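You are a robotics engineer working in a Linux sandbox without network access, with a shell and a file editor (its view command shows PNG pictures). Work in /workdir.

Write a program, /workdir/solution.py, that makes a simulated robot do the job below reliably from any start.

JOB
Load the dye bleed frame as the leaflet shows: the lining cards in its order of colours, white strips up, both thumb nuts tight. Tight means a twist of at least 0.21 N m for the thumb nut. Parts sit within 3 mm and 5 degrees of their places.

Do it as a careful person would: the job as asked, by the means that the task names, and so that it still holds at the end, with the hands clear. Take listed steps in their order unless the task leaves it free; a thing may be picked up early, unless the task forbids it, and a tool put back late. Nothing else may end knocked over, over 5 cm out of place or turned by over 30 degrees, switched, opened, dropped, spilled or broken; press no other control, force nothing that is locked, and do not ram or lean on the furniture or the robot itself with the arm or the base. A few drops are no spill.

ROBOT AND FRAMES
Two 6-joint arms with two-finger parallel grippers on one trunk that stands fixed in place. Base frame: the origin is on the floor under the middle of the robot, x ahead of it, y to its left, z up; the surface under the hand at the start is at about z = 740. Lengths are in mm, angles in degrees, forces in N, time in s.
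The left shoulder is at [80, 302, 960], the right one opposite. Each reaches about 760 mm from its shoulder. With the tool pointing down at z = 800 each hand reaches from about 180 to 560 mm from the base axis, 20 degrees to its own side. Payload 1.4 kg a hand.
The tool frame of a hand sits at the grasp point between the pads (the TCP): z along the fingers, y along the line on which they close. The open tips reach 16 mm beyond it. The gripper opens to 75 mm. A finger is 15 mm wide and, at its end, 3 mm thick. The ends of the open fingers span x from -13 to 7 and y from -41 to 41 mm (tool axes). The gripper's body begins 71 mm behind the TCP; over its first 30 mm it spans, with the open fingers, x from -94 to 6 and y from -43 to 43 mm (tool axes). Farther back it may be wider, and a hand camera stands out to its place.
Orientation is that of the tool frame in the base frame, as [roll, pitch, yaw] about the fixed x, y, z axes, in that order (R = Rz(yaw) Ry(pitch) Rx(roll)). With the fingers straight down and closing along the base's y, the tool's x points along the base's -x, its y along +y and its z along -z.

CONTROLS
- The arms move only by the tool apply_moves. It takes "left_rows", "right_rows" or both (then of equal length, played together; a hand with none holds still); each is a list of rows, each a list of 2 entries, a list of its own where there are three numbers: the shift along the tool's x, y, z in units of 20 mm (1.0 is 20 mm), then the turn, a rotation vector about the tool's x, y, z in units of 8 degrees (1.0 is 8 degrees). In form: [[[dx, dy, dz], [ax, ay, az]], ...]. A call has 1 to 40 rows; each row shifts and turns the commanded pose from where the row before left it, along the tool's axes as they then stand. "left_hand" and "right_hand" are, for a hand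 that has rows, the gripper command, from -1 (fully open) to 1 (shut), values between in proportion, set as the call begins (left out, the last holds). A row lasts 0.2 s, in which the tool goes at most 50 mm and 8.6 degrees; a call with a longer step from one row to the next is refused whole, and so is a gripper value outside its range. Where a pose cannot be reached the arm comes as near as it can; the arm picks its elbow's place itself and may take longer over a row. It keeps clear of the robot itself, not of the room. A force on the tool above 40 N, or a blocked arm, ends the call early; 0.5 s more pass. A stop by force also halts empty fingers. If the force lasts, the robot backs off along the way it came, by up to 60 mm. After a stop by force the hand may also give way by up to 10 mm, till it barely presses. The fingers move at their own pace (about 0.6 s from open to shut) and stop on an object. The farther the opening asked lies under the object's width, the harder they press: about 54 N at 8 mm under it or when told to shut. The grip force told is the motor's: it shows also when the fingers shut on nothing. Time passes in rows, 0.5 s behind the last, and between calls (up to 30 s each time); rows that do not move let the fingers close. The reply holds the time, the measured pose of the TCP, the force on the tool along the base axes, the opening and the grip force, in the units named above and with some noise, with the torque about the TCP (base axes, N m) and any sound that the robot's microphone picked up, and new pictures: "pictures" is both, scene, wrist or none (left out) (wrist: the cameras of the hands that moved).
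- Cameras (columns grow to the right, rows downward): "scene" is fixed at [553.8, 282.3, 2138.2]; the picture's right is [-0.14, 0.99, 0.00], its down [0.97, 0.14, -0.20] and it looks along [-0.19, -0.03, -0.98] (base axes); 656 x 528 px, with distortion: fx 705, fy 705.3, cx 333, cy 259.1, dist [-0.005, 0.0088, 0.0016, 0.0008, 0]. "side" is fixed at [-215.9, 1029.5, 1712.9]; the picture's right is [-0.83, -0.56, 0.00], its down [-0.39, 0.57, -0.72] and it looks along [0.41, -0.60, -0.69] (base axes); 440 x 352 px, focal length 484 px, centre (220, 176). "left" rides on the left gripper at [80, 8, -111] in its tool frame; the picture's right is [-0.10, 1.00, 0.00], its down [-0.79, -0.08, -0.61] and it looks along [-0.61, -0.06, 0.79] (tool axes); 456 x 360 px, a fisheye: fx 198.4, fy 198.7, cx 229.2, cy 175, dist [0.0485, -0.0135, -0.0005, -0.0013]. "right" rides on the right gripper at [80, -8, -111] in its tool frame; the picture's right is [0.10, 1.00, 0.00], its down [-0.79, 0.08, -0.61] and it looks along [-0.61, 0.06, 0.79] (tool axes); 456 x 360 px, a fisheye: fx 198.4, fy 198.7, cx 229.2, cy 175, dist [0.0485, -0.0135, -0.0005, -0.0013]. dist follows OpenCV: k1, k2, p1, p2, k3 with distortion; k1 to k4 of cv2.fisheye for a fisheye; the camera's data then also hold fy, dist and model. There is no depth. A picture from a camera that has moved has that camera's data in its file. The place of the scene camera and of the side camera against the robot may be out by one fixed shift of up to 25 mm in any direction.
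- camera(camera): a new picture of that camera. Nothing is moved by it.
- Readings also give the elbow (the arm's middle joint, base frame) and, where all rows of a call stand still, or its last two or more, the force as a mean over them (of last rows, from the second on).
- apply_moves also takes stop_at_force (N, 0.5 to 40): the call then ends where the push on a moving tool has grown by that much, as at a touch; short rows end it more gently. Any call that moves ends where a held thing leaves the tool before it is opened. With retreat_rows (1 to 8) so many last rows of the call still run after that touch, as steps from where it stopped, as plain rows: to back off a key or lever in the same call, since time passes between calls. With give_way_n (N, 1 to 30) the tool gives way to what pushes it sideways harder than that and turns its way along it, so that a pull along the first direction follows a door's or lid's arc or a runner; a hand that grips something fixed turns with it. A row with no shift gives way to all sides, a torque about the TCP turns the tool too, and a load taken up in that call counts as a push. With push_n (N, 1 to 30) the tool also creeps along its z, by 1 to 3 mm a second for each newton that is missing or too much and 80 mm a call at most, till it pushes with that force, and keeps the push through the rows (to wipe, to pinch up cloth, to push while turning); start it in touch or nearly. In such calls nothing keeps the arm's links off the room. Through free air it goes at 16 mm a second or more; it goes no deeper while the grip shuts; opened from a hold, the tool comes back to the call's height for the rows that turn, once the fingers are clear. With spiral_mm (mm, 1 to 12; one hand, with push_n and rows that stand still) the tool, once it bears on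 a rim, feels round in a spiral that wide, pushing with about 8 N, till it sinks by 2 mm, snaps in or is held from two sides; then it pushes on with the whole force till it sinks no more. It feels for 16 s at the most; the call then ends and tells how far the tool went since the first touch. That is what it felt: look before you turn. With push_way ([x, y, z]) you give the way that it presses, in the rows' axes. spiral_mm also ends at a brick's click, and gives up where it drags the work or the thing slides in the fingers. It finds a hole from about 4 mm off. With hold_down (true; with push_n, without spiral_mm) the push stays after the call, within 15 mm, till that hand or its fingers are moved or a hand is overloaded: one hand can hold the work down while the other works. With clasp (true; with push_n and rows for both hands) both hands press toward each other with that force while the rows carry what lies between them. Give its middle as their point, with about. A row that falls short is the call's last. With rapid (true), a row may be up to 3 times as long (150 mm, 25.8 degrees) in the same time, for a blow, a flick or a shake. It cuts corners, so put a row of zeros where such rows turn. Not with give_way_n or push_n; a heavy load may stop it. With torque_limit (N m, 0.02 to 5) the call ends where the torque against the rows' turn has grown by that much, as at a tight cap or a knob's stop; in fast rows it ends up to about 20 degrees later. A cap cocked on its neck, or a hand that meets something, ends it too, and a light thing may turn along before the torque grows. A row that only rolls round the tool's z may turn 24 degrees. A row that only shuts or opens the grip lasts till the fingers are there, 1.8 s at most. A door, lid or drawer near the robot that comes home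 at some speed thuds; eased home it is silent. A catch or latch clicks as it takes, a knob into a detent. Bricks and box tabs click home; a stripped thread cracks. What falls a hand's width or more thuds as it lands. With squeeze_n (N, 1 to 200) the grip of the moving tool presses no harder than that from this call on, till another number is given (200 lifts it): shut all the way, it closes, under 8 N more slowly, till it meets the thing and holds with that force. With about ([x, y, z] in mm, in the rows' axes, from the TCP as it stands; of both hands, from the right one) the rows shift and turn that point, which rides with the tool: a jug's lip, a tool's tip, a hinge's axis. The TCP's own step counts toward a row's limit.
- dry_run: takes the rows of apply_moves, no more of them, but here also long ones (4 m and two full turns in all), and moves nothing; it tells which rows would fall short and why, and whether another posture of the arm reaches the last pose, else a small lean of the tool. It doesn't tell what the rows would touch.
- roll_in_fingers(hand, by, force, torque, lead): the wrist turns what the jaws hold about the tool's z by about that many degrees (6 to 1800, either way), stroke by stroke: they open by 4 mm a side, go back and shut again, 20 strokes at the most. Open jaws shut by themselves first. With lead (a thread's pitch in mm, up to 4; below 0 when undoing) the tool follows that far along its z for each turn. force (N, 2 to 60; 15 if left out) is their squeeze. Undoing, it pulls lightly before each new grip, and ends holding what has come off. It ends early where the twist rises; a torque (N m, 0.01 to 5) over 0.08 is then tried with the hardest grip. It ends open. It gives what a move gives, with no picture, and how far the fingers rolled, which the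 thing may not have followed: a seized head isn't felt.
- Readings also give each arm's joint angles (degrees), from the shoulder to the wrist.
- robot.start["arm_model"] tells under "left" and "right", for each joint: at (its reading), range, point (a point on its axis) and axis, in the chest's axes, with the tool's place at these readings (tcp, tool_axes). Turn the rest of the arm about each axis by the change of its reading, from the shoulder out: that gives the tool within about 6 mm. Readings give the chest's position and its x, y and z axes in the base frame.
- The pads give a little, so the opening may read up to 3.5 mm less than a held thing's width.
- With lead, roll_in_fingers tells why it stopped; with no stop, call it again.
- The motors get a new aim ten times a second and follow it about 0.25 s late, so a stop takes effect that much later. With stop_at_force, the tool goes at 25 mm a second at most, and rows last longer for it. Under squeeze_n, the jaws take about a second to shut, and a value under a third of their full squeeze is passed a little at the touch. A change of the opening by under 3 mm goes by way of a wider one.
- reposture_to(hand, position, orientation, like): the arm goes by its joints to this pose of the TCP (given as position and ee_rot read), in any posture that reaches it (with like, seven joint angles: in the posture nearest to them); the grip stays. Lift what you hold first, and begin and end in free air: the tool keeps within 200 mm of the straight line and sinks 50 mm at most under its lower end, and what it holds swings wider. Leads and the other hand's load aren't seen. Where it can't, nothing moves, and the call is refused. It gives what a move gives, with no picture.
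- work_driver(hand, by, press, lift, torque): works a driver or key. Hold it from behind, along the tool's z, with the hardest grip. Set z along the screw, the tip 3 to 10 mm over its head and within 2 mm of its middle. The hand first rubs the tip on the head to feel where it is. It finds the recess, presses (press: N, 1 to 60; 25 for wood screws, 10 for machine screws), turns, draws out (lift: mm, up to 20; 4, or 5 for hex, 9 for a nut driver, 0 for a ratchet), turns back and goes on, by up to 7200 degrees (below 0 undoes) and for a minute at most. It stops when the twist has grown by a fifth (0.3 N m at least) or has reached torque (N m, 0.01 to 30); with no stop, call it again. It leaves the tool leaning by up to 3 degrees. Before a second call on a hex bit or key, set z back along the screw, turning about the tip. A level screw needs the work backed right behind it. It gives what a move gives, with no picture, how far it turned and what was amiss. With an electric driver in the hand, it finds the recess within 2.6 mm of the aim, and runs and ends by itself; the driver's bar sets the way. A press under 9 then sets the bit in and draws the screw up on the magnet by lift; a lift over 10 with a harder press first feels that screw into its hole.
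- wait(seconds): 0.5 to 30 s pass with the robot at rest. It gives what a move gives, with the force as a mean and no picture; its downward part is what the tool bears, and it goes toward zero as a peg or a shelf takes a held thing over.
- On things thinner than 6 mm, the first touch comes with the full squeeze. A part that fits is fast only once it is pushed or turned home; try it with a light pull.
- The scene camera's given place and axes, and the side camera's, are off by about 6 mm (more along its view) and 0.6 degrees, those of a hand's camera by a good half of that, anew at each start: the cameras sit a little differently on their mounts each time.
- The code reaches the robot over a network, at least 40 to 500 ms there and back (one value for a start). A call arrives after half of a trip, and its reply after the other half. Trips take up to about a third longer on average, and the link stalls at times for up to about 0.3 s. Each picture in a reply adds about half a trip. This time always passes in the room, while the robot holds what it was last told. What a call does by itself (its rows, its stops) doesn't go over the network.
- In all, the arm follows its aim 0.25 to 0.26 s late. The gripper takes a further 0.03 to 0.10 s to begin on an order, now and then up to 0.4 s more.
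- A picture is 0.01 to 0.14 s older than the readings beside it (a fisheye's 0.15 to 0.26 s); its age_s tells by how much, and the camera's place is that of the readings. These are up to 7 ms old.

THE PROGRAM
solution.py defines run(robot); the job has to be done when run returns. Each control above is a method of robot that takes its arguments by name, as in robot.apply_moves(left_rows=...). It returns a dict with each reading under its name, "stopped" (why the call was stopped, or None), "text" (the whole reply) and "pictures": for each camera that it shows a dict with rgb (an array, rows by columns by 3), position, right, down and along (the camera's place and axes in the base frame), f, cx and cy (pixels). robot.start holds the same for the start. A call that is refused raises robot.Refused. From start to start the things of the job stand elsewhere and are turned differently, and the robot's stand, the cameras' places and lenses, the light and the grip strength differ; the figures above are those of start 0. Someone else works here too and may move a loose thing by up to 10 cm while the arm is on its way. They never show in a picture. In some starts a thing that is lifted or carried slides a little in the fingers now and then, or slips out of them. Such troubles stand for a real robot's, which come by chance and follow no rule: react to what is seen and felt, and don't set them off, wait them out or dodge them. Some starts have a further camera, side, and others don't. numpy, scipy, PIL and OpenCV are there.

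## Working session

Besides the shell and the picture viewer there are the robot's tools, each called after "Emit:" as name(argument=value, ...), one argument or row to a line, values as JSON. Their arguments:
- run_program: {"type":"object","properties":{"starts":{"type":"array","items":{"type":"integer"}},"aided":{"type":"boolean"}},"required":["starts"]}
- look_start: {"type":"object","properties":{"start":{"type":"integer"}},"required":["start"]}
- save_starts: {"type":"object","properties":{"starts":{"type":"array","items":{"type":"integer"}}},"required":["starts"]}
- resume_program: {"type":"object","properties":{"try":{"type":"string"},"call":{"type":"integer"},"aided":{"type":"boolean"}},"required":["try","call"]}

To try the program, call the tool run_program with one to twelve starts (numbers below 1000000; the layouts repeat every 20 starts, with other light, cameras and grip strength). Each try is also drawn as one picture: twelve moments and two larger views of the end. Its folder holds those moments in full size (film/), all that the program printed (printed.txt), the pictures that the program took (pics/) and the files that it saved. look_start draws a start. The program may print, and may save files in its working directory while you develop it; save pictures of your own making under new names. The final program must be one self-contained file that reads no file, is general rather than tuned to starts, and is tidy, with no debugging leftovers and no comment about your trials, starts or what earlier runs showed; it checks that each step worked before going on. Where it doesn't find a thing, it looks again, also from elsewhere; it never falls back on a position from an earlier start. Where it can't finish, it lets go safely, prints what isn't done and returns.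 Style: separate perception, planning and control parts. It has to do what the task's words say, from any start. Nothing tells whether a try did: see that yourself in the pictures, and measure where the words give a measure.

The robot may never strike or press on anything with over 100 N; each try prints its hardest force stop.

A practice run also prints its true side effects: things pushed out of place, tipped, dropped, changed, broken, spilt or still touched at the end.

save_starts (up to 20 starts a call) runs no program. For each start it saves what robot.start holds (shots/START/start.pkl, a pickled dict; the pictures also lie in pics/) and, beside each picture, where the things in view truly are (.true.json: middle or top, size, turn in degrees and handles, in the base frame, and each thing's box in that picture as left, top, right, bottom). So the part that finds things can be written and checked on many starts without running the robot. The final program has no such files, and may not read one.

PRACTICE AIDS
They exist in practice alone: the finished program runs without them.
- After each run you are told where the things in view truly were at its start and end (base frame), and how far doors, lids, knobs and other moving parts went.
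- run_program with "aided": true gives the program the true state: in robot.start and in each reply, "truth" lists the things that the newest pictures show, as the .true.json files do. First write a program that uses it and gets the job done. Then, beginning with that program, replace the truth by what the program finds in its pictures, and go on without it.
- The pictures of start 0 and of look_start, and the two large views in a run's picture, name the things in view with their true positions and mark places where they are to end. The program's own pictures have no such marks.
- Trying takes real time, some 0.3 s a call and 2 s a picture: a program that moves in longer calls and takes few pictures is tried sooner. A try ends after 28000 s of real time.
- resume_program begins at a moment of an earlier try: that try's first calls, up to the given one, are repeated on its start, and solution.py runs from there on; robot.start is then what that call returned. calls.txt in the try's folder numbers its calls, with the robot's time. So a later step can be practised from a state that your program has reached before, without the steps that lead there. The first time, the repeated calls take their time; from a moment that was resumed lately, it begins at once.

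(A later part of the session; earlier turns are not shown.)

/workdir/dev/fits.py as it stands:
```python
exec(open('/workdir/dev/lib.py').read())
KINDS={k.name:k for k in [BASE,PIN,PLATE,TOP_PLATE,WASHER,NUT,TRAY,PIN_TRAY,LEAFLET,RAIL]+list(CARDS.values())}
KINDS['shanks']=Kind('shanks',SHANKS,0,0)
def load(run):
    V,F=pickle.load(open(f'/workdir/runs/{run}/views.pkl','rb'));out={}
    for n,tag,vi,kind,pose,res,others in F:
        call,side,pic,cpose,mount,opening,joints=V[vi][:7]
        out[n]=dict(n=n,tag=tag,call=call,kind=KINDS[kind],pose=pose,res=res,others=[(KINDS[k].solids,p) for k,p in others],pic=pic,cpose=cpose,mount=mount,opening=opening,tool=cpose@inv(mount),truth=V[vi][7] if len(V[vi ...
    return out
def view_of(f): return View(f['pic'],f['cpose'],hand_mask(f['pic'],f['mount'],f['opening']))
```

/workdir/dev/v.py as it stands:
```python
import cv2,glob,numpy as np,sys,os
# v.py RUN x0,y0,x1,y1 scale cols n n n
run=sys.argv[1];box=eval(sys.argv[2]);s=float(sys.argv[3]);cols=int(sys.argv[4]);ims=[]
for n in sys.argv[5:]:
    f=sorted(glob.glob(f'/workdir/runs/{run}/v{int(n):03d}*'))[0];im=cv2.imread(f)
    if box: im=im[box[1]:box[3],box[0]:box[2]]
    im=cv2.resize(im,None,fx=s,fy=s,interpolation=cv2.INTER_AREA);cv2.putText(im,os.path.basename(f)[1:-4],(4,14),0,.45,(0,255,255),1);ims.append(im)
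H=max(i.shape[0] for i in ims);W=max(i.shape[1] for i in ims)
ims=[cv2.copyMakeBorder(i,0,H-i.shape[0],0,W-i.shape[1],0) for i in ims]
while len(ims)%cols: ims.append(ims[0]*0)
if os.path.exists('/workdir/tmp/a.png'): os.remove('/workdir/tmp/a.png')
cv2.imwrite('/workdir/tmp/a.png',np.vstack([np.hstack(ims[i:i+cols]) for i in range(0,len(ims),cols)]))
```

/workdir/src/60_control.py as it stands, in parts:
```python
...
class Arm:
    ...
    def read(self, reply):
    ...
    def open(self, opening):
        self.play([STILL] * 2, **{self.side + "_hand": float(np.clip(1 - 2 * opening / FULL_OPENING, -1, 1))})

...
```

Emit:
run_program(
  starts=[0,10,2,15],
  aided=true,
)

```text
start 0: the program ran to its end; ended at 821 s after 662 calls; force stops 0; side effects: none; picture: runs/018_start0/film.png
truly, at the start (base frame, mm): frame base middle [488.0, 318.0, 783.0], turned -13.0 degrees; red lining card middle [415.0, -114.0, 753.0], turned -87.0 degrees; acrylic plate middle [337.0, 470.0, 755.0], turned -69.0 degrees; green lining card middle [309.0, -9.0, 753.0], turned -87.0 degrees; acrylic plate middle [298.0, 573.0, 755.0], turned -69.0 degrees; yellow lining card middle [409.0, -4.0, 753.0], turned -87.0 degrees; acrylic plate middle [431.0, 506.0, 755.0], turned -69.0 degrees; acrylic plate middle [524.0, 541.0, 755.0], turned -69.0 degrees; purple lining card middle [315.0, -119.0, 753.0], turned -87.0 degrees; guide pin middle [322.0, 250.0, 774.0], turned -94.0 degrees; guide pin middle [320.0, 206.0, 774.0], turned -94.0 degrees; guide pin middle [317.0, 162.0, 774.0], turned -94.0 degrees; acrylic plate middle [392.0, 609.0, 755.0], turned -69.0 degrees; guide pin middle [314.0, 118.0, 774.0], turned -94.0 degrees; brass washer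 middle [273.0, 217.0, 753.0], turned -94.0 degrees; brass washer middle [270.0, 157.0, 753.0], turned -94.0 degrees
truly, at the end (base frame, mm): frame base middle [489.0, 318.0, 783.0], turned -13.0 degrees; red lining card middle [415.0, -114.0, 753.0], turned -87.0 degrees; acrylic plate middle [337.0, 470.0, 755.0], turned -69.0 degrees; green lining card middle [309.0, -9.0, 753.0], turned -87.0 degrees; acrylic plate middle [298.0, 573.0, 755.0], turned -69.0 degrees; yellow lining card middle [409.0, -4.0, 753.0], turned -87.0 degrees; acrylic plate middle [431.0, 506.0, 755.0], turned -69.0 degrees; acrylic plate middle [524.0, 541.0, 755.0], turned -69.0 degrees; purple lining card middle [315.0, -119.0, 753.0], turned -87.0 degrees; guide pin middle [454.0, 290.0, 774.0], turned 122.0 degrees; guide pin middle [470.0, 358.0, 774.0], turned 62.0 degrees; guide pin middle [509.0, 279.0, 774.0], turned 43.0 degrees; acrylic plate middle [392.0, 609.0, 755.0], turned -69.0 degrees; guide pin middle [391.0, 395.0, 770.0], turned 8.0 degrees; brass washer middle [273.0, 217.0, 753.0], turned -94.0 degrees; brass washer middle [270.0, 157.0, 753.0], turned -94.0 degrees
Trouble: the pin does not sit right.
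Trouble: the pin does not go in.
Trouble: no pin is to be seen.
Trouble: no pin is to be seen.
Trouble: no pin is to be seen.
Trouble: no pin is to be seen.
Not done: pin, pin, plate, red card, plate, green card, plate, yellow card, plate, purple card, plate, top plate, washer, washer, thumb nut, thumb nut

start 10: the program ran to its end; ended at 959 s after 644 calls; force stops 0; side effects: none; picture: runs/018_start10/film.png
truly, at the start (base frame, mm): frame base middle [476.0, 226.0, 783.0], turned -42.0 degrees; red lining card middle [444.0, -92.0, 753.0], turned -88.0 degrees; acrylic plate middle [319.0, 523.0, 755.0], turned -94.0 degrees; green lining card middle [340.0, 14.0, 753.0], turned -88.0 degrees; acrylic plate middle [327.0, 633.0, 755.0], turned -94.0 degrees; yellow lining card middle [440.0, 18.0, 753.0], turned -88.0 degrees; acrylic plate middle [418.0, 516.0, 755.0], turned -94.0 degrees; acrylic plate middle [518.0, 509.0, 755.0], turned -94.0 degrees; purple lining card middle [344.0, -95.0, 753.0], turned -88.0 degrees; guide pin middle [316.0, 276.0, 774.0], turned -90.0 degrees; guide pin middle [316.0, 232.0, 774.0], turned -90.0 degrees; guide pin middle [316.0, 188.0, 774.0], turned -90.0 degrees; acrylic plate middle [426.0, 625.0, 755.0], turned -94.0 degrees; guide pin middle [316.0, 144.0, 774.0], turned -90.0 degrees; brass washer middle [269.0, 239.0, 753.0], turned -90.0 degrees; brass washer middle [269.0, 179.0, 753.0], turned -90.0 degrees
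truly, at the end (base frame, mm): frame base middle [477.0, 225.0, 783.0], turned -42.0 degrees; red lining card middle [444.0, -92.0, 753.0], turned -88.0 degrees; acrylic plate middle [319.0, 523.0, 755.0], turned -94.0 degrees; green lining card middle [340.0, 14.0, 753.0], turned -88.0 degrees; acrylic plate middle [327.0, 633.0, 755.0], turned -94.0 degrees; yellow lining card middle [440.0, 18.0, 753.0], turned -88.0 degrees; acrylic plate middle [418.0, 516.0, 755.0], turned -94.0 degrees; acrylic plate middle [518.0, 509.0, 755.0], turned -94.0 degrees; purple lining card middle [344.0, -95.0, 753.0], turned -88.0 degrees; guide pin middle [434.0, 218.0, 774.0], turned 93.0 degrees; guide pin middle [480.0, 270.0, 774.0], turned -132.0 degrees; guide pin middle [476.0, 181.0, 774.0], turned 15.0 degrees; acrylic plate middle [426.0, 625.0, 755.0], turned -94.0 degrees; guide pin middle [417.0, 322.0, 770.0], turned 13.0 degrees; brass washer middle [269.0, 239.0, 753.0], turned -90.0 degrees; brass washer middle [269.0, 179.0, 753.0], turned -90.0 degrees
Trouble: the pin does not sit right.
Trouble: the pin does not go in.
Trouble: no pin is to be seen.
Trouble: no pin is to be seen.
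Trouble: no pin is to be seen.
Trouble: no pin is to be seen.
Not done: pin, pin, plate, red card, plate, green card, plate, yellow card, plate, purple card, plate, top plate, washer, washer, thumb nut, thumb nut

start 2: the program ran to its end; ended at 2438 s after 1670 calls; force stops 0; side effects: none; picture: runs/018_start2/film.png
truly, at the start (base frame, mm): frame base middle [480.0, 274.0, 783.0], turned 40.0 degrees; red lining card middle [423.0, -126.0, 753.0], turned -86.0 degrees; acrylic plate middle [330.0, 432.0, 755.0], turned -87.0 degrees; green lining card middle [315.0, -23.0, 753.0], turned -86.0 degrees; acrylic plate middle [325.0, 542.0, 755.0], turned -87.0 degrees; yellow lining card middle [415.0, -17.0, 753.0], turned -86.0 degrees; acrylic plate middle [430.0, 437.0, 755.0], turned -87.0 degrees; acrylic plate middle [530.0, 442.0, 755.0], turned -87.0 degrees; purple lining card middle [323.0, -133.0, 753.0], turned -86.0 degrees; guide pin middle [339.0, 300.0, 774.0], turned -88.0 degrees; guide pin middle [341.0, 256.0, 774.0], turned -88.0 degrees; guide pin middle [342.0, 212.0, 774.0], turned -88.0 degrees; acrylic plate middle [425.0, 547.0, 755.0], turned -87.0 degrees; guide pin middle [344.0, 168.0, 774.0], turned -88.0 degrees; brass washer middle [293.0, 262.0, 753.0], turned -88.0 degrees; brass washer middle [295.0, 202.0, 753.0], turned -88.0 degrees
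truly, at the end (base frame, mm): frame base middle [481.0, 274.0, 783.0], turned 39.0 degrees; red lining card middle [423.0, -126.0, 753.0], turned -86.0 degrees; acrylic plate middle [330.0, 432.0, 755.0], turned -87.0 degrees; green lining card middle [315.0, -23.0, 753.0], turned -86.0 degrees; acrylic plate middle [325.0, 542.0, 755.0], turned -87.0 degrees; yellow lining card middle [415.0, -17.0, 753.0], turned -86.0 degrees; acrylic plate middle [430.0, 437.0, 755.0], turned -87.0 degrees; acrylic plate middle [530.0, 442.0, 755.0], turned -87.0 degrees; purple lining card middle [323.0, -133.0, 753.0], turned -86.0 degrees; guide pin middle [478.0, 318.0, 774.0], turned -107.0 degrees; guide pin middle [299.0, 52.0, 745.0], turned 48.0 degrees; guide pin middle [337.0, 84.0, 745.0], turned -43.0 degrees; acrylic plate middle [425.0, 547.0, 755.0], turned -87.0 degrees; guide pin middle [307.0, 67.0, 770.0], turned -87.0 degrees; brass washer middle [293.0, 262.0, 753.0], turned -88.0 degrees; brass washer middle [295.0, 202.0, 753.0], turned -88.0 degrees
Trouble: the left arm's looks do not agree.
Trouble: the left arm's looks do not agree.
Trouble: the left arm's looks do not agree.
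Trouble: the pin does not sit right.
Trouble: the pin does not go in.
Trouble: the pin does not go in.
Trouble: the pin does not go in.
Trouble: no pin is to be seen.
Trouble: no pin is to be seen.
Not done: pin, pin, pin, pin, plate, red card, plate, green card, plate, yellow card, plate, purple card, plate, top plate, washer, washer, thumb nut, thumb nut

start 15: the program ran to its end; ended at 853 s after 551 calls; force stops 0; side effects: none; picture: runs/018_start15/film.png
truly, at the start (base frame, mm): frame base middle [468.0, 295.0, 783.0], turned 166.0 degrees; red lining card middle [420.0, -75.0, 753.0], turned -86.0 degrees; acrylic plate middle [341.0, 485.0, 755.0], turned -85.0 degrees; green lining card middle [313.0, 28.0, 753.0], turned -86.0 degrees; acrylic plate middle [331.0, 594.0, 755.0], turned -85.0 degrees; yellow lining card middle [413.0, 35.0, 753.0], turned -86.0 degrees; acrylic plate middle [440.0, 493.0, 755.0], turned -85.0 degrees; acrylic plate middle [540.0, 502.0, 755.0], turned -85.0 degrees; purple lining card middle [321.0, -82.0, 753.0], turned -86.0 degrees; guide pin middle [318.0, 316.0, 774.0], turned -87.0 degrees; guide pin middle [320.0, 272.0, 774.0], turned -87.0 degrees; guide pin middle [322.0, 228.0, 774.0], turned -87.0 degrees; acrylic plate middle [431.0, 603.0, 755.0], turned -85.0 degrees; guide pin middle [324.0, 184.0, 774.0], turned -87.0 degrees; brass washer middle [273.0, 278.0, 753.0], turned -87.0 degrees; brass washer middle [275.0, 218.0, 753.0], turned -87.0 degrees
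truly, at the end (base frame, mm): frame base middle [468.0, 300.0, 783.0], turned 162.0 degrees; red lining card middle [468.0, 301.0, 765.0], turned -18.0 degrees; acrylic plate middle [469.0, 300.0, 761.0], turned 162.0 degrees; green lining card middle [468.0, 301.0, 774.0], turned -19.0 degrees; acrylic plate middle [468.0, 299.0, 770.0], turned 161.0 degrees; yellow lining card middle [468.0, 302.0, 783.0], turned -18.0 degrees; acrylic plate middle [468.0, 301.0, 778.0], turned 162.0 degrees; acrylic plate middle [469.0, 300.0, 796.0], turned 161.0 degrees; purple lining card middle [468.0, 301.0, 792.0], turned -20.0 degrees; guide pin middle [431.0, 274.0, 774.0], turned 125.0 degrees; guide pin middle [453.0, 342.0, 774.0], turned -119.0 degrees; guide pin middle [482.0, 259.0, 774.0], turned 105.0 degrees; acrylic plate middle [469.0, 300.0, 787.0], turned 161.0 degrees; guide pin middle [504.0, 325.0, 774.0], turned 29.0 degrees; brass washer middle [426.0, 313.0, 809.0], turned 120.0 degrees; brass washer middle [404.0, 178.0, 742.0], turned -91.0 degrees
Trouble: the top plate is not where it was.
Trouble: the washer has left the fingers.
Trouble: no washer is to be seen.
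Trouble: no washer is to be seen.
Trouble: no washer is to be seen.
Trouble: no washer is to be seen.
Trouble: no washer is to be seen.
Trouble: no washer is to be seen.
Not done: washer, thumb nut, thumb nut
```

```bash
cd /workdir; grep -v "level base\|held pin\|settle\|level pin" runs/018_start0/out.txt | awk '/FILL 0/{p=1} p' | cut -c1-110 | head -100
```

```text
  73.9 #24 === FILL 0 pin
  73.9 #24 pick left pin [320.47 250.68 744.  ]
  90.3 #35   shut 8.5 tips [51.07 50.94 52.92 52.79] [-0.6  0.   0.2]
 100.2 #39       at [ 1.4  2.2 50.5] T-est [ 0.8  0.2 -2.5] tilt 1/0
 100.2 #39  enter 18.0 tilt 0 drop 0.5 lean 10
 103.0 #41       at [ 1.5  0.5 21.1] T-est [ 0.4 -0.1 -2.1] tilt 1/0
 112.0 #50       at [-0.6 -0.3 20.4] T-est [ 0.5 -0.3 -2.4] tilt 0/1
 115.5 #53       at [ 0.6 -0.6 10.1] T-est [ 0.5 -0.1 -2.1] tilt 1/0
 115.5 #53   excess -7.9 [0.2 0.7 0.2]
 115.5 #53   passed 18.0 pin
 117.6 #55       at [ 0.7 -0.1  6. ] T-est [ 0.2  0.3 -2. ] tilt 1/0
 117.6 #55   let go at [ 27.71  34.82   4.47   0.21  -0.11 120.16] [-0.5  0.3  3.6]
 120.9 #58     seated pin [-0.27  0.9  -0.9  -0.06  0.51  0.  ] sup 0.75 ev 9 z 2.4 v026
 120.9 #58 === FILL 1 pin
 120.9 #58 pick left pin [317.76 206.76 744.  ]
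 134.5 #68   shut 8.5 tips [48.43 48.53 50.22 50.32] [-1.7  1.  -0.2]
 144.8 #72       at [-1.2  0.8 50.5] T-est [0.8 0.7 0.5] tilt 1/1
 144.8 #72  enter 18.0 tilt 0 drop 0.5 lean 10
 147.6 #74       at [ 1.9 -0.2 19. ] T-est [ 0.9 -0.   0. ] tilt 1/0
 150.6 #77       at [-2.  -1.3 21.9] T-est [0.4 0.  0.1] tilt 1/1
 154.1 #80       at [ 0.2 -0.1 10.4] T-est [0.2 0.5 0.6] tilt 1/0
 154.1 #80   excess -7.6 [0.4 0.3 0.7]
 154.1 #80   passed 18.0 pin
 156.2 #82       at [-0.  -0.2  3.6] T-est [0.5 0.5 0.4] tilt 1/0
 156.2 #82   let go at [  26.98  -35.17    2.86   -0.03   -0.18 -105.14] [-2.   0.5  1.5]
 159.7 #85     seated pin [ 0.03 -0.03 -0.03 -0.33 -0.14 -0.  ] sup 1.00 ev 19 z 4.1 v041
 159.7 #85 === FILL 2 pin
 159.7 #85 pick left pin [315.04 162.85 744.  ]
 175.9 #94   shut 8.5 tips [48.63 48.74 52.15 52.26] [-1.4  0.2 -1.6]
 182.0 #98       at [ 2.3  3.1 51.3] T-est [ 1.9 -0.8  0.7] tilt 0/1
 182.0 #98  enter 18.0 tilt 0 drop 0.5 lean 20
 185.0 #100       at [ 1.  -0.3 20.5] T-est [ 1.8 -0.3  0.5] tilt 1/0
 187.9 #103       at [-0.7 -0.7 20.8] T-est [ 2.3 -0.1  0.2] tilt 1/0
 191.7 #106       at [-0.7 -0.2 11. ] T-est [ 2.3 -0.5  0. ] tilt 1/0
 191.7 #106   excess -7.0 [ 0.3 -0.7 -0.8]
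 191.7 #106   passed 18.0 pin
 193.8 #108     SLID from sup 0.26 ev -5
 193.8 #108       at [-11.3   4.6   6.6] T-est [ 7.9 -3.2 -2.1] tilt 1/10
 193.8 #108   NOT DOWN
 198.1 #111       at [ 0.6 -0.6 52.5] T-est [ 6.8 -4.5 -1.5] tilt 9/1
 198.1 #111  enter 18.0 tilt 0 drop 0.5 lean 10
 201.1 #113       at [ 0.5  1.1 21.6] T-est [ 7.  -4.9 -0.6] tilt 10/0
 206.1 #118       at [-1.  -0.3 21.1] T-est [ 6.4 -4.  -1.1] tilt 10/1
 210.1 #121     SLID from sup 0.43 ev -1
 210.1 #121       at [ 9.2 -6.2 17. ] T-est [ 2.7 -1.7  1.6] tilt 10/12
 210.1 #121   excess -1.0 [ 2.2 -0.4  6.7]
 210.1 #121   CAUGHT 18.0 pin
 216.4 #124       at [ 1.3 -0.5 50. ] T-est [2.2 1.5 0. ] tilt 2/1
 216.4 #124  enter 18.0 tilt 0 drop 0.5 lean 22
 219.2 #126       at [-0.3  1.4 23. ] T-est [ 2.2  1.  -0. ] tilt 2/0
 223.1 #130       at [-1.1  0.6 19.8] T-est [2.2 1.6 0.2] tilt 2/0
 226.9 #133       at [-0.4 -0.4 11.1] T-est [ 2.5  1.6 -0.1] tilt 3/0
 226.9 #133   excess -6.9 [ 0.4 -0.4  0.3]
 226.9 #133   passed 18.0 pin
 229.1 #135       at [-0.7 -0.7  3.9] T-est [1.7 1.8 0.1] tilt 3/0
 229.1 #135   let go at [ -27.68   34.26    2.89   -0.45    0.09 -119.9 ] [-0.7  0.3  0.7]
 232.6 #138     seated pin [-0.15 -0.25 11.17  0.85 -0.99  0.  ] sup 0.77 ev 19 z 15.1 v074
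 232.6 #138 !!! TROUBLE the pin does not sit right
 239.5 #141 survey [('base', 485, 321, 0), ('tray', 407, 559, 0), ('tray', 410, -57, 0), ('pin t', 294, 186, 0
 239.5 #142 === FILL 2 pin
 239.5 #142 pick left pin [312.32 119.85 744.  ]
 262.6 #151   shut 8.5 tips [51.86 51.92 55.39 55.45] [-0.8  0.8  0.7]
 268.8 #155       at [ 3.6  6.2 52.3] T-est [ 0.9  0.2 -1.3] tilt 1/1
 268.8 #155  enter 18.0 tilt 0 drop 0.5 lean 19
 271.8 #157       at [ 8.6  4.4 19.4] T-est [ 0.  -0.3 -1.4] tilt 2/2
 282.8 #168       at [ 8.6  4.3 19.4] T-est [ 0.1 -0.2 -1.4] tilt 2/2
 293.8 #179       at [ 8.4  4.2 19.5] T-est [ 0.2 -0.1 -1.4] tilt 2/2
 304.7 #190       at [ 8.3  4.2 19.4] T-est [ 0.3 -0.2 -1.4] tilt 3/2
 315.7 #201       at [ 8.1  4.1 19.4] T-est [ 0.4 -0.1 -1.4] tilt 3/2
 330.3 #214       at [ 7.9  4.2 19.3] T-est [ 0.7 -0.2 -1.3] tilt 3/2
 330.3 #214   excess 1.3 [-1.2 -0.1  6.3]
 330.3 #214   CAUGHT 18.0 pin
 333.5 #217       at [ 5.2  2.1 50.1] T-est [ 0.7  0.  -0.1] tilt 3/1
 333.5 #217  enter 18.0 tilt 0 drop 0.5 lean 18
 336.3 #219       at [ 8.   2.6 20.5] T-est [ 1.2 -0.6 -0.5] tilt 3/2
 347.2 #230       at [ 8.   2.3 19.6] T-est [ 1.1 -0.3  0.4] tilt 3/2
 358.3 #241       at [ 7.9  2.2 19.6] T-est [ 1.2 -0.2  0.4] tilt 4/2
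 369.3 #252       at [ 7.8  2.4 18.5] T-est [ 1.3 -0.4  0.5] tilt 4/2
 380.4 #263       at [ 7.8  1.  18.3] T-est [ 1.3 -0.2 -0.3] tilt 4/1
 394.7 #276       at [ 7.5  1.1 18.1] T-est [ 0.7 -0.4 -0.1] tilt 4/1
 394.7 #276   excess 0.1 [-4.   0.4  4. ]
 394.7 #276   CAUGHT 18.0 pin
 397.9 #279       at [ 6.1 -0.3 47. ] T-est [ 0.8 -0.6  0.1] tilt 4/2
 397.9 #279  enter 18.0 tilt 0 drop 0.5 lean 19
 400.7 #281       at [ 8.1  1.8 19.6] T-est [0.8 0.1 0.5] tilt 3/1
 411.7 #292       at [ 7.8  2.  19.4] T-est [ 1.  -0.   0.6] tilt 3/1
 422.7 #303       at [ 7.7  2.  19.3] T-est [ 1.1 -0.1  0.7] tilt 4/1
 433.7 #314       at [ 7.6  2.  19.4] T-est [ 1.2 -0.1  0.6] tilt 4/1
 444.6 #325       at [ 7.5  2.  19.4] T-est [ 0.3 -0.4  0.6] tilt 4/1
 459.0 #338       at [ 7.4  2.2 17.9] T-est [ 0.5 -0.6  0.2] tilt 4/1
 459.0 #338   excess -0.1 [-1.2  0.6  5.5]
 459.0 #338   CAUGHT 18.0 pin
 462.1 #341       at [ 5.9  1.  47.6] T-est [-0.3 -0.2  0.4] tilt 5/2
 462.1 #341  enter 18.0 tilt 0 drop 0.5 lean 20
 464.9 #343       at [ 7.8  3.8 19.3] T-est [ 0.  -0.1 -0.3] tilt 4/2
 475.9 #354       at [ 7.7  3.8 18.3] T-est [-0.  -0.1 -0.3] tilt 4/2
 486.9 #365       at [ 7.5  3.8 18.7] T-est [ 0.2 -0.2  0.4] tilt 4/2
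 497.9 #376       at [ 7.3  3.8 18.9] T-est [ 0.4 -0.2  0.1] tilt 4/2
 508.9 #387       at [ 7.3  3.7 18.2] T-est [ 0.2 -0.1 -0.2] tilt 4/1
 523.6 #400       at [ 7.   3.7 17.9] T-est [ 0.6 -0.   0.1] tilt 5/1
```

```bash
cd /workdir && grep -c CAUGHT runs/018_*/out.txt; grep "FILL\|CAUGHT\|NOT DOWN\|SLID\|TROUBLE\|FORCE\|TEXT\|seated" runs/018_start15/out.txt | cut -c1-130 | head -80
```

```text
runs/018_start0/out.txt:9
runs/018_start10/out.txt:8
runs/018_start15/out.txt:0
runs/018_start2/out.txt:24
  69.7 #24 === FILL 0 pin
 106.3 #49     seated pin [ 0.12 -0.28  0.85  0.86  0.4   0.  ] sup 0.92 ev 14 z 4.8 v026
 106.3 #49 === FILL 1 pin
 146.7 #77     seated pin [-0.96 -0.95 -1.32 -0.15  0.46  0.  ] sup 0.84 ev 20 z 2.5 v041
 146.7 #77 === FILL 2 pin
 188.1 #105     seated pin [-0.23  0.28  0.6   1.11 -0.14  0.  ] sup 0.78 ev 25 z 4.7 v056
 188.1 #105 === FILL 3 pin
 225.1 #130     seated pin [-0.14  0.38  0.67  0.18  0.32 -0.  ] sup 0.86 ev 30 z 5.2 v071
 225.1 #130 === FILL 4 plate
 276.9 #168     seated plate [-1.45  0.68 -2.13  0.33 -0.15 -0.31] sup 1.00 ev 76 z 16.4 v092
 276.9 #168 === FILL 5 red card
 329.1 #205     seated red card [ 0.41 -0.48 -0.55 -0.29 -0.53  0.07] sup 0.81 ev 59 z 24.0 v115
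 329.1 #205 === FILL 6 plate
 393.0 #252     seated plate [-0.34  0.76 -2.19  0.34  0.19  0.13] sup 0.88 ev 62 z 25.4 v140
 393.0 #252 === FILL 7 green card
 439.9 #286     seated green card [-0.42 -0.21 -0.89  0.27 -0.64 -0.61] sup 0.84 ev 71 z 32.5 v161
 439.9 #286 === FILL 8 plate
 493.1 #326     seated plate [-0.21 -0.15 -2.06  0.08  0.2  -0.32] sup 0.97 ev 69 z 34.4 v182
 493.1 #326 === FILL 9 yellow card
 534.6 #356     seated yellow card [ 3.46 -1.64  2.81  0.1  -1.97 -0.29] sup 0.90 ev 80 z 45.3 v202
 534.6 #356 === FILL 10 plate
 554.7 #368     SLID from sup 0.41 ev 2
 583.9 #391     seated plate [-0.62  0.2  -2.05 -0.23 -0.05  0.32] sup 0.86 ev 63 z 43.5 v223
 583.9 #391 === FILL 11 purple card
 629.5 #424     seated purple card [-0.05 -0.46 -1.82 -0.05 -0.16  0.22] sup 0.82 ev 64 z 49.8 v244
 629.5 #424 === FILL 12 plate
 676.6 #459     seated plate [ 0.89  0.29 -1.87 -0.11  0.95 -0.32] sup 0.84 ev 60 z 52.5 v265
 676.6 #459 === FILL 13 top plate
 682.7 #462 !!! TROUBLE the top plate is not where it was
 690.8 #465 === FILL 13 top plate
 742.5 #497     seated top plate [ 0.39  0.41 -0.98 -0.5  -0.3   0.37] sup 0.90 ev 79 z 59.7 v283
 742.5 #497 === FILL 14 washer
 765.8 #510 !!! TROUBLE the washer has left the fingers
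 772.0 #514 === FILL 14 washer
 819.3 #543     seated washer [-1.18 -0.71 -1.55 -0.08  0.02 -0.  ] sup 0.76 ev 14 z 66.6 v305
 819.3 #543 === FILL 15 washer
 819.3 #543 !!! TROUBLE no washer is to be seen
 825.5 #547 === FILL 15 washer
 825.5 #547 !!! TROUBLE no washer is to be seen
 825.5 #548 === FILL 15 washer
 825.5 #548 !!! TROUBLE no washer is to be seen
 825.5 #549 === FILL 15 washer
 825.5 #549 !!! TROUBLE no washer is to be seen
 825.5 #550 === FILL 15 washer
 825.5 #550 !!! TROUBLE no washer is to be seen
 825.5 #551 === FILL 15 washer
 825.5 #551 !!! TROUBLE no washer is to be seen
 825.5 #551 !!! TROUBLE nothing helped
```

```bash
cd /workdir && head -40 runs/018_start2/out.txt | cut -c1-150; grep "FILL\|CAUGHT\|NOT DOWN\|SLID\|TROUBLE\|FORCE\|TEXT\|seated" runs/018_start2/out.txt | cut -c1-130 | sed -n 4,14p;  grep "FILL\|CAUGHT\|NOT DOWN\|SLID\|TROUBLE\|FORCE\|TEXT\|seated" runs/018_start10/out.txt | cut -c1-130 | head -10
```

```text
  12.2 #4 survey [('base', 472, 276, 0), ('tray', 416, 494, 0), ('tray', 419, -73, 0), ('pin t', 310, 229, 0), ('red c', 419, -132, 12), ('green', 306
  27.3 #8 sight base [ 7.25 -8.64 -0.76  1.3  -0.92 -3.92] 0.84 v002
  27.3 #8   cal left [-0.48 -0.19 -0.05 -0.03 -2.03  0.61] misfit 0.3 [-0.37 -3.32 -2.68  0.15  0.37  0.47] 1
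  32.2 #10 sight base [-1.72  1.35  0.44  0.41  0.82  0.06] 0.98 v003
  32.2 #10   cal left [-0.38 -0.01 -0.22 -0.54 -1.75  1.82] misfit 1.2 [-0.39 -3.39 -2.69  0.1   0.38  0.41] 2
  39.1 #12 sight base [-0.47 -1.59 -0.06 -0.08 -0.25  0.07] 0.89 v004
  39.1 #12   cal left [-0.37 -0.08 -0.12 -0.46 -1.72  2.06] misfit 1.1 [-0.25 -3.43 -2.74  0.11  0.32  0.39] 3
  44.0 #14 sight base [ 1.18  3.04  0.27 -0.19  0.52  0.29] 0.90 v005
  44.0 #14   cal left [-0.27 -0.02 -0.22 -0.5  -1.48  3.12] misfit 2.2 [-0.33 -3.41 -2.7   0.11  0.35  0.41] 4
  48.9 #16 sight base [ 1.34  0.1   0.52 -0.31  0.15  0.21] 0.83 v006
  48.9 #16   cal left [-0.3  -0.14 -0.01 -0.59 -1.5   2.53] misfit 2.3 [-0.33 -3.37 -2.69  0.11  0.32  0.39] 5
  54.2 #18 sight tray [ -7.54 -14.54  -6.63  -1.9   -1.04  -0.88] 0.66 v007
  54.2 #18   cal left [-0.53 -0.38  0.32 -0.52 -1.52  2.53] misfit 12.3 [-0.29 -3.19 -2.71  0.18  0.32  0.39] 6
  59.0 #20 sight pin tray [ 0.8   7.97  1.93  0.93 -0.03 -1.06] 0.88 v008
  59.0 #20   cal left [-0.58 -0.71  0.91 -0.74 -1.54  2.52] misfit 12.1 [-0.27 -3.11 -2.69  0.2   0.29  0.4 ] 7
  64.5 #22 sight tray NONE v009
  64.5 #22 !!! TROUBLE the left arm's looks do not agree
  72.4 #24 survey [('base', 472, 276, 0), ('tray', 416, 494, 0), ('tray', 419, -73, 0), ('pin t', 310, 229, 0), ('red c', 419, -132, 12), ('green', 30
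  86.8 #28 sight base [ 1.14 -8.48 -0.04  0.5   0.35 -1.21] 0.84 v011
  86.8 #28   cal left [-0.47 -0.01 -0.15 -0.83 -1.99  0.59] misfit 0.3 [-0.35 -3.25 -2.69  0.15  0.33  0.44] 9
  91.9 #30 sight base [-1.43  0.94 -0.11 -0.06  0.35  0.05] 0.99 v012
  91.9 #30   cal left [-0.4  -0.02 -0.15 -0.82 -1.74  1.35] misfit 0.8 [-0.34 -3.31 -2.74  0.14  0.32  0.42] 10
  98.9 #32 sight base [ 0.25 -2.05  0.   -0.47 -0.39  0.07] 0.88 v013
  98.9 #32   cal left [-0.35 -0.07 -0.1  -0.59 -1.57  2.07] misfit 1.1 [-0.12 -3.36 -2.75  0.13  0.26  0.35] 11
 103.7 #34 sight base [0.73 2.72 0.49 0.3  0.55 0.22] 0.89 v014
 103.7 #34   cal left [-0.29  0.19 -0.49 -0.55 -1.48  2.71] misfit 2.0 [-0.22 -3.44 -2.77  0.09  0.3   0.37] 12
 108.6 #36 sight base [ 0.75  0.2   1.41 -0.3   0.12  0.04] 0.86 v015
 108.6 #36   cal left [-0.32  0.1  -0.32 -0.57 -1.48  2.16] misfit 2.2 [-0.17 -3.5  -2.73  0.08  0.27  0.35] 13
 113.8 #38 sight tray [ -6.47 -15.39  -7.17  -2.07  -1.08  -0.98] 0.64 v016
 113.8 #38   cal left [-0.53 -0.17  0.04 -0.52 -1.49  2.15] misfit 13.3 [-0.13 -3.33 -2.74  0.15  0.26  0.34] 14
 118.6 #40 sight pin tray [ 1.51  9.6   2.24  1.5   0.14 -1.38] 0.86 v017
 118.6 #40   cal left [-0.63 -0.52  0.67 -0.75 -1.54  2.06] misfit 13.1 [-0.1  -3.25 -2.71  0.18  0.24  0.33] 15
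 123.9 #42 sight tray NONE v018
 123.9 #42 !!! TROUBLE the left arm's looks do not agree
 131.8 #44 survey [('base', 472, 276, 0), ('tray', 416, 494, 0), ('tray', 419, -73, 0), ('pin t', 310, 229, 0), ('red c', 419, -132, 12), ('green', 30
 146.4 #48 sight base [ 2.23 -9.12 -0.38  0.19  0.26 -1.78] 0.81 v020
 146.4 #48   cal left [-0.46 -0.05 -0.13 -0.62 -1.82  0.57] misfit 0.3 [-0.35 -3.25 -2.74  0.16  0.34  0.42] 17
 151.3 #50 sight base [-1.38  0.59 -0.01  0.17  0.41  0.21] 1.00 v021
 151.3 #50   cal left [-0.4  -0.01 -0.17 -0.83 -1.65  1.28] misfit 0.7 [-0.3  -3.23 -2.74  0.16  0.32  0.4 ] 18
 158.2 #52 sight base [-0.18 -1.88 -0.58 -0.28 -0.24  0.1 ] 0.90 v022
 256.1 #84 === FILL 0 pin
 298.1 #110     seated pin [ 0.25  0.02 11.06 -0.59 -0.14 -0.  ] sup 0.78 ev 13 z 15.1 v053
 298.1 #110 !!! TROUBLE the pin does not sit right
 305.8 #114 === FILL 0 pin
 425.3 #189   CAUGHT 18.0 pin
 505.7 #251   CAUGHT 18.0 pin
 586.0 #313   CAUGHT 18.0 pin
 666.2 #375   CAUGHT 18.0 pin
 746.5 #437   CAUGHT 18.0 pin
 826.2 #499   CAUGHT 18.0 pin
 906.4 #561   CAUGHT 18.0 pin
  78.4 #24 === FILL 0 pin
 139.9 #62     seated pin [ 0.   -0.29  0.69  0.42  0.52  0.  ] sup 1.00 ev 16 z 4.3 v030
 139.9 #62 === FILL 1 pin
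 187.9 #89     seated pin [-0.8  -0.85 -0.18 -0.91  0.53 -0.  ] sup 0.71 ev 12 z 4.2 v045
 187.9 #89 === FILL 2 pin
 237.0 #118     seated pin [-0.63 -0.89 10.42  0.21 -0.12  0.  ] sup 0.64 ev 7 z 15.1 v062
 237.0 #118 !!! TROUBLE the pin does not sit right
 244.9 #122 === FILL 2 pin
 359.2 #196   CAUGHT 18.0 pin
 438.1 #258   CAUGHT 18.0 pin
```

```bash
cd /workdir && awk '/FILL 13/{p=1} p' runs/018_start15/out.txt | cut -c1-130 | head -75; grep "level base" runs/018_start15/out.txt | awk '{gsub(/[][]/," "); if ($5*$5+$6*$6>6 || $10*$10>1) print}'
```

```text
 676.6 #459 === FILL 13 top plate
 676.6 #459 pick left top plate [521.93 -17.09 744.  ]
 682.7 #462     level top plate [-10.52   7.67   0.69   0.21   0.1   -0.06] sup 0.48 ev 16 z 4.7 v266
 682.7 #462     level top plate [-3.03  2.94 -0.24  0.17  0.02  1.67] sup 0.42 ev 5 z 3.8 v267
 682.7 #462 !!! TROUBLE the top plate is not where it was
 690.8 #464 survey [('base', 470, 298, 0), ('tray', 436, 554, 0), ('tray', 418, -20, 0), ('pin t', 299, 252, 0), ('top p', 519, -1
 690.8 #465 === FILL 13 top plate
 690.8 #465 pick left top plate [519.09 -13.24 752.  ]
 704.8 #467     level top plate [1.06 1.37 1.76 0.15 0.13 0.05] sup 0.94 ev 88 z 13.8 v269
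 707.1 #469     level top plate [-0.27  0.09  1.16  0.03  0.25  0.02] sup 0.88 ev 81 z 13.2 v270
 711.3 #473     settle True [-0.03 -0.8  -0.8   0.62 -0.14 -0.15]
 715.4 #475   shut 55.1 tips [12.42 13.   16.87 17.45] [-1.4  0.6  1.5]
 717.7 #477     held top plate [-1.64 -0.12  0.15 -0.13 -0.32 -0.05] sup 0.82 ev 59 z 27.0 v271
 722.2 #479     level base [-1.07 -1.16  0.58 -0.05  0.05  0.37] sup 0.95 ev 68 z 0.6 v272
 722.2 #479     held top plate [-0.18  0.03  0.07 -0.1  -0.   -0.01] sup 0.86 ev 65 z 99.4 v273
 722.2 #479       at [ 6.1  1.1 98.8] T-est [ -6.   -1.1 -46.8] tilt 0/1 dyaw -0.6
 722.2 #479  enter 86.0 tilt 0 drop 1.3 lean 25
 724.3 #481     level base [ 0.12  1.63 -0.07 -0.04  0.09 -0.17] sup 0.99 ev 66 z -0.1 v274
 724.3 #481     held top plate [ 0.18 -0.01  0.04  0.34 -0.03 -0.04] sup 0.86 ev 65 z 86.5 v275
 724.3 #481       at [ 3.1  0.  86.5] T-est [ -3.   -0.  -34.5] tilt 0/1 dyaw -0.9
 730.4 #487     settle True [ 0.3   0.45  1.56  0.47 -0.23 -0.17]
 731.1 #488     level base [-0.05  0.16 -0.09 -0.03  0.02 -0.02] sup 0.92 ev 66 z -0.1 v276
 731.1 #488     held top plate [-0.1   0.01  0.06  0.29 -0.06 -0.02] sup 0.87 ev 65 z 87.2 v277
 731.1 #488       at [-0.2  0.1 87.3] T-est [  0.2  -0.1 -35.3] tilt 0/1 dyaw -1.4
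 734.6 #491     level base [ 0.16  0.31  0.01 -0.04  0.09 -0.21] sup 0.97 ev 65 z 0.0 v278
 734.6 #491     held top plate [ 0.04  0.    0.03  0.03 -0.12 -0.02] sup 0.87 ev 58 z 77.7 v279
 734.6 #491       at [ 0.4  0.1 77.6] T-est [ -0.4  -0.1 -25.6] tilt 0/0 dyaw -1.2
 734.6 #491   excess -8.2 [ 1.2  0.4 -0.3]
 734.6 #491   passed 86.0 top plate
 738.7 #494     level base [ 0.67 -0.78  0.05  0.06  0.12  0.21] sup 0.88 ev 64 z 0.0 v280
 738.7 #494     held top plate [ 0.08 -0.01  0.01  0.07 -0.04  0.01] sup 0.85 ev 54 z 60.1 v281
 738.7 #494       at [ 0.1  0.  60. ] T-est [-0. -0. -8.] tilt 0/1 dyaw -1.1
 738.7 #494   let go at [   0.2    -0.02   60.05    1.49    0.47 -179.87] [0.1 0.1 0.7]
 742.5 #497     level base [-0.72 -0.81  0.64  0.12  0.3   0.16] sup 0.73 ev 59 z 0.6 v282
 742.5 #497     seated top plate [ 0.39  0.41 -0.98 -0.5  -0.3   0.37] sup 0.90 ev 79 z 59.7 v283
 742.5 #497 === FILL 14 washer
 742.5 #497 pick left washer [272.67 280.47 752.  ]
 749.0 #500     level washer [ 0.62  0.11 -0.09  0.05  0.03 -0.  ] sup 0.86 ev 32 z 11.9 v284
 751.2 #502     level washer [ 0.19  0.44 -0.62  0.12  0.12 -0.  ] sup 0.79 ev 29 z 11.4 v285
 753.4 #504     settle True [-0.57  0.08  0.01 -0.08  1.25 -0.44]
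 757.4 #506   shut 25.4 tips [ 8.    8.06 10.67 10.72] [-0.6  0.1  2. ]
 759.7 #508     held washer [ 0.21 -0.1   0.26 -0.1  -0.13  0.  ] sup 0.94 ev 25 z 35.5 v286
 765.8 #510 !!! TROUBLE the washer has left the fingers
 772.0 #513 survey [('base', 468, 303, 0), ('tray', 436, 554, 0), ('tray', 418, -20, 0), ('pin t', 399, 241, 0), ('thumb', 465, 12
 772.0 #514 === FILL 14 washer
 772.0 #514 pick left washer [327.22 163.87 740.  ]
 784.5 #516     level washer [ 0.1  -0.93 -0.56  0.1   0.04 -0.  ] sup 0.96 ev 37 z -0.6 v288
 786.7 #518     level washer [ 0.26  0.34 -0.11  0.04  0.02 -0.  ] sup 0.96 ev 38 z -0.1 v289
 788.9 #520     settle True [0.99 0.23 0.54 0.36 0.77 0.09]
 792.9 #522   shut 21.8 tips [-0.33 -0.24  2.4   2.49] [-0.8  0.9  6.2]
 795.2 #524     held washer [-0.72 -0.18 -0.4  -0.18  0.2   0.  ] sup 0.96 ev 25 z 24.3 v290
 800.7 #526     level base [-0.05 -1.16 -0.09 -0.41 -0.13  0.74] sup 0.72 ev 45 z -0.1 v291
 800.7 #526     level base [-7.52 -9.   -2.2   0.04 -0.17  6.7 ] sup 0.28 ev -27 z -2.2 v292
 800.7 #526     held washer [-0.    0.03 -0.03  0.15  0.01 -0.  ] sup 0.86 ev 16 z 102.9 v293
 800.7 #526       at [  1.1   0.3 102.9] T-est [1.5 1.8 0.6] tilt 1/0
 800.7 #526  enter 86.0 tilt 0 drop 0.5 lean 15
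 803.0 #528     level base [-0.41  2.01  0.03  0.01  0.05 -0.49] sup 0.74 ev 44 z 0.0 v294
 803.0 #528     held washer [ 0.17 -0.03 -0.14 -0.26  0.3   0.  ] sup 0.88 ev 16 z 87.3 v295
 803.0 #528       at [ 2.1  0.1 87.4] T-est [2.1 0.5 0.1] tilt 0/1
 807.0 #532     settle True [-0.11 -0.62  0.87  0.22  0.05  0.18]
 807.8 #533     level base [ 0.17 -1.67 -0.18  0.29  0.15  0.03] sup 0.73 ev 43 z -0.2 v296
 807.8 #533     held washer [ 0.15  0.04 -0.14 -0.28  0.09 -0.  ] sup 0.86 ev 17 z 88.0 v297
 807.8 #533       at [-1.   1.2 88.4] T-est [1.6 0.4 0.1] tilt 1/0
 808.9 #534     settle True [ 0.26  0.08  0.5  -0.69  0.06 -0.05]
 809.7 #535     level base [ 0.03 -0.05  0.35 -0.07  0.07  0.29] sup 0.75 ev 43 z 0.4 v298
 809.7 #535     held washer [ 0.19 -0.   -0.17 -0.29  0.23  0.  ] sup 0.88 ev 15 z 88.0 v299
 809.7 #535       at [-0.6 -1.  87.9] T-est [1.8 0.6 0.6] tilt 0/0
 813.4 #538     level base [ 0.07  0.21 -0.19 -0.22  0.15  0.01] sup 0.73 ev 42 z -0.2 v300
 813.4 #538     held washer [ 0.06  0.02 -0.05 -0.08  0.11  0.  ] sup 0.78 ev 9 z 78.5 v301
 813.4 #538       at [-0.6 -0.5 78.9] T-est [ 1.5  1.2 -0.4] tilt 1/0
 813.4 #538   excess -7.1 [ 0.2 -0.4  1. ]
 813.4 #538   passed 86.0 washer
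 815.7 #540     level base [ 0.05  0.51 -0.01 -0.66 -0.03  0.08] sup 0.71 ev 41 z -0.0 v302
 815.7 #540     held washer [ 0.09  0.29 -0.04 -0.22 -0.01  0.  ] sup 0.76 ev 5 z 69.4 v303
 815.7 #540       at [-0.4 -1.2 69.5] T-est [1.4 1.8 0. ] tilt 1/0
 214.0 #120     level base  -0.5   2.52 -0.48 -0.37 -0.13 -0.34  sup 0.97 ev 195 z -0.5 v062
 248.1 #145     level base  -0.33  2.96 -0.22 -0.11 -0.01 -0.32  sup 0.77 ev 61 z -0.2 v075
 561.5 #370     level base  -0.62  2.68  0.25  0.06  0.14 -0.33  sup 0.92 ev 78 z 0.3 v206
 800.7 #526     level base  -7.52 -9.   -2.2   0.04 -0.17  6.7   sup 0.28 ev -27 z -2.2 v292
```

```bash
cd /workdir && grep "survey" runs/018_start15/out.txt | sed -n 2,5p; sed -n '505,513p' runs/018_start15/calls.txt | cut -c1-150; ls runs/018_start15/pics | tail -40 | tr '\n' ' '; python3 dev/v.py 018_start15 100,330,1250,900 0.8 1 268 287
```

```text
  58.3 #22 survey [('base', 470, 298, 0), ('tray', 414, -18, 0), ('tray', 433, 554, 0), ('pin t', 299, 252, 0), ('red c', 421, -76, 12), ('green', 313, 27, 12), ('yello', 417, 31, 4), ('purpl', 321, -83, 12), ('top p', 521, -17, 4), ('plate', 441, 499, 12), ('plate', 431, 610, 12), ('plate', 341, 490, 12), ('plate', 331, 601, 12), ('plate', 541, 508, 12), ('thumb', 477, 152, 0), ('thumb', 250, 443, 0), ('washe', 272, 280, 12), ('washe', 275, 219, 12)] v010
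 690.8 #464 survey [('base', 470, 298, 0), ('tray', 436, 554, 0), ('tray', 418, -20, 0), ('pin t', 299, 252, 0), ('top p', 519, -13, 12), ('thumb', 477, 152, 0), ('thumb', 250, 443, 0), ('washe', 272, 280, 12), ('washe', 275, 219, 12)] v268
 772.0 #513 survey [('base', 468, 303, 0), ('tray', 436, 554, 0), ('tray', 418, -20, 0), ('pin t', 399, 241, 0), ('thumb', 465, 121, 0), ('thumb', 250, 443, 0), ('washe', 327, 163, 0)] v287
 825.5 #546 survey [('base', 468, 303, 0), ('tray', 436, 554, 0), ('tray', 418, -20, 0), ('pin t', 397, 238, 0), ('thumb', 465, 121, 0), ('thumb', 250, 443, 0)] v306
505 754.8 s apply_moves
506 757.4 s apply_moves
507 759.0 s apply_moves
508 759.7 s apply_moves
509 765.0 s apply_moves
510 765.8 s apply_moves
511 767.0 s apply_moves
512 768.2 s apply_moves
513 772.0 s apply_moves
549_left.json 549_left.png 551_left.json 551_left.png 557_left.json 557_left.png 559_left.json 559_left.png 564_scene.json 564_scene.png 566_left.json 566_left.png 568_left.json 568_left.png 574_left.json 574_left.png 576_left.json 576_left.png 578_left.json 578_left.png 583_left.json 583_left.png 585_left.json 585_left.png 588_left.json 588_left.png 591_left.json 591_left.png 594_left.json 594_left.png 598_scene.json 598_scene.png 599_scene.json 599_scene.png 600_scene.json 600_scene.png 601_scene.json 601_scene.png 602_scene.json 602_scene.png 
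```

View /workdir/tmp/a.png

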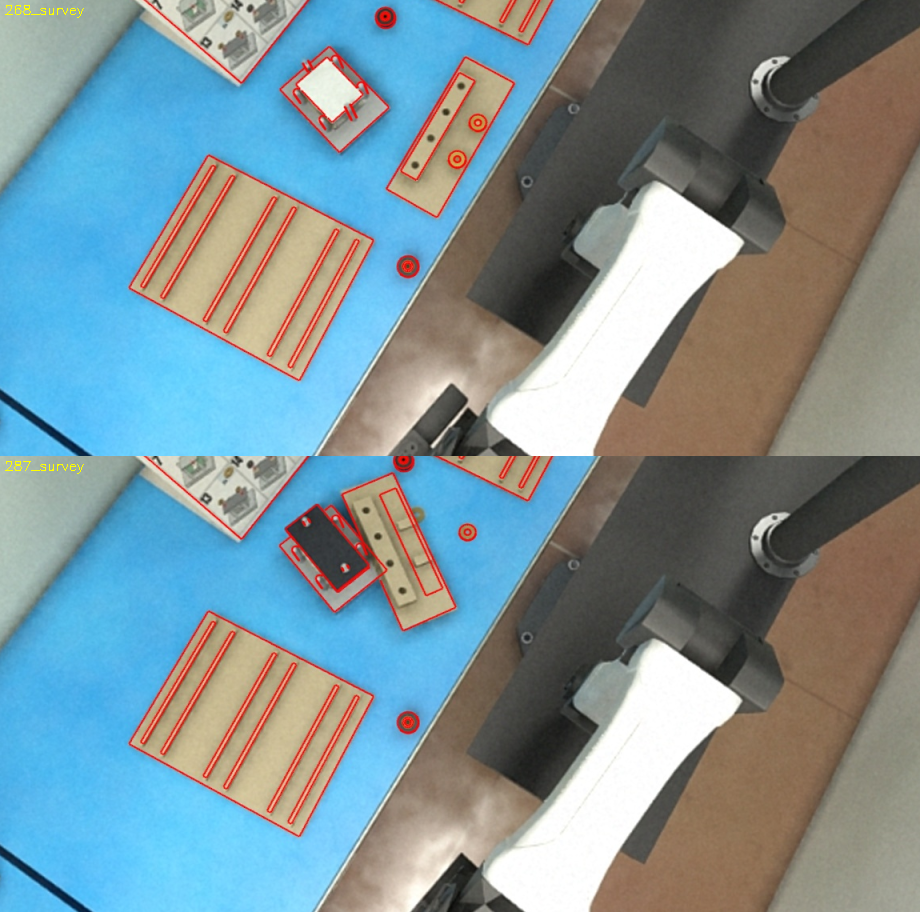

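```bash
cd /workdir && cat > tmp/t2.py <<'E'
exec(open('/workdir/dev/fits.py').read())
F=load('018_start15')
ims=[cv2.resize(F[n]['pic']['rgb'][:,:,::-1],None,fx=2,fy=2,interpolation=cv2.INTER_CUBIC)[100:500,200:700] for n in (284,285,286,288)]
cv2.imwrite('/workdir/tmp/a.png',np.vstack([np.hstack(ims[:2]),np.hstack(ims[2:])]))
E
rm -f tmp/a.png; python3 tmp/t2.py
```

```text
(no output)
```

View /workdir/tmp/a.png

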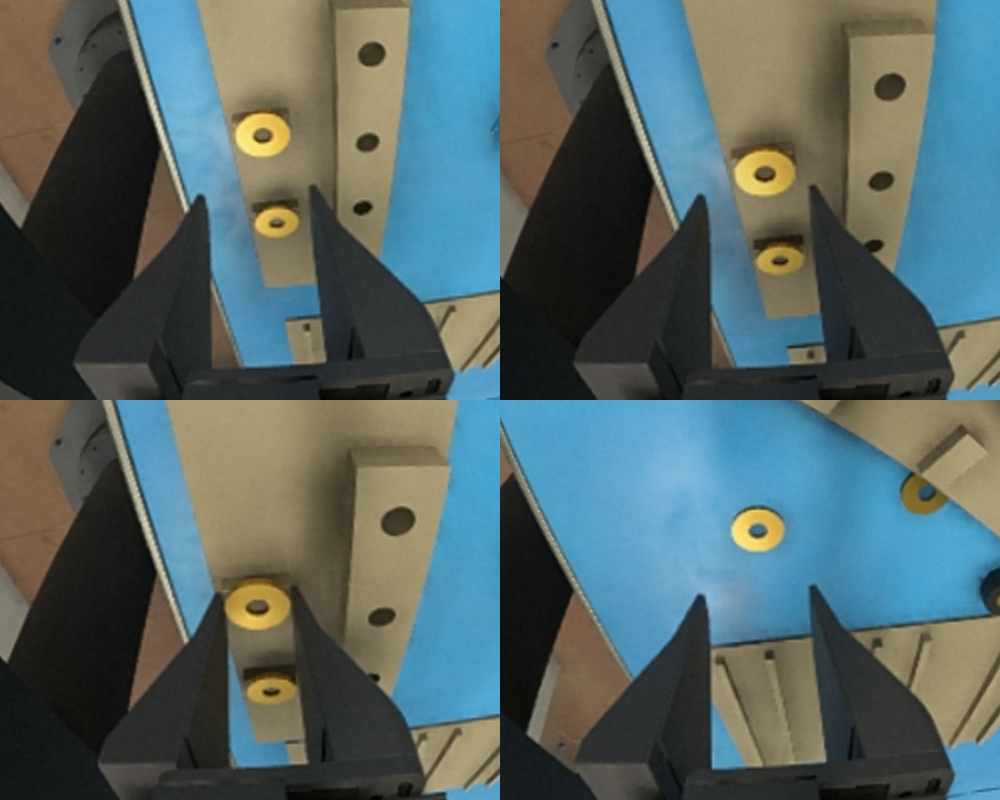

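```bash
cd /workdir && python3 dev/v.py 018_start2 100,0,850,520 0.75 2 7 9 16 8
```

```text
(no output)
```

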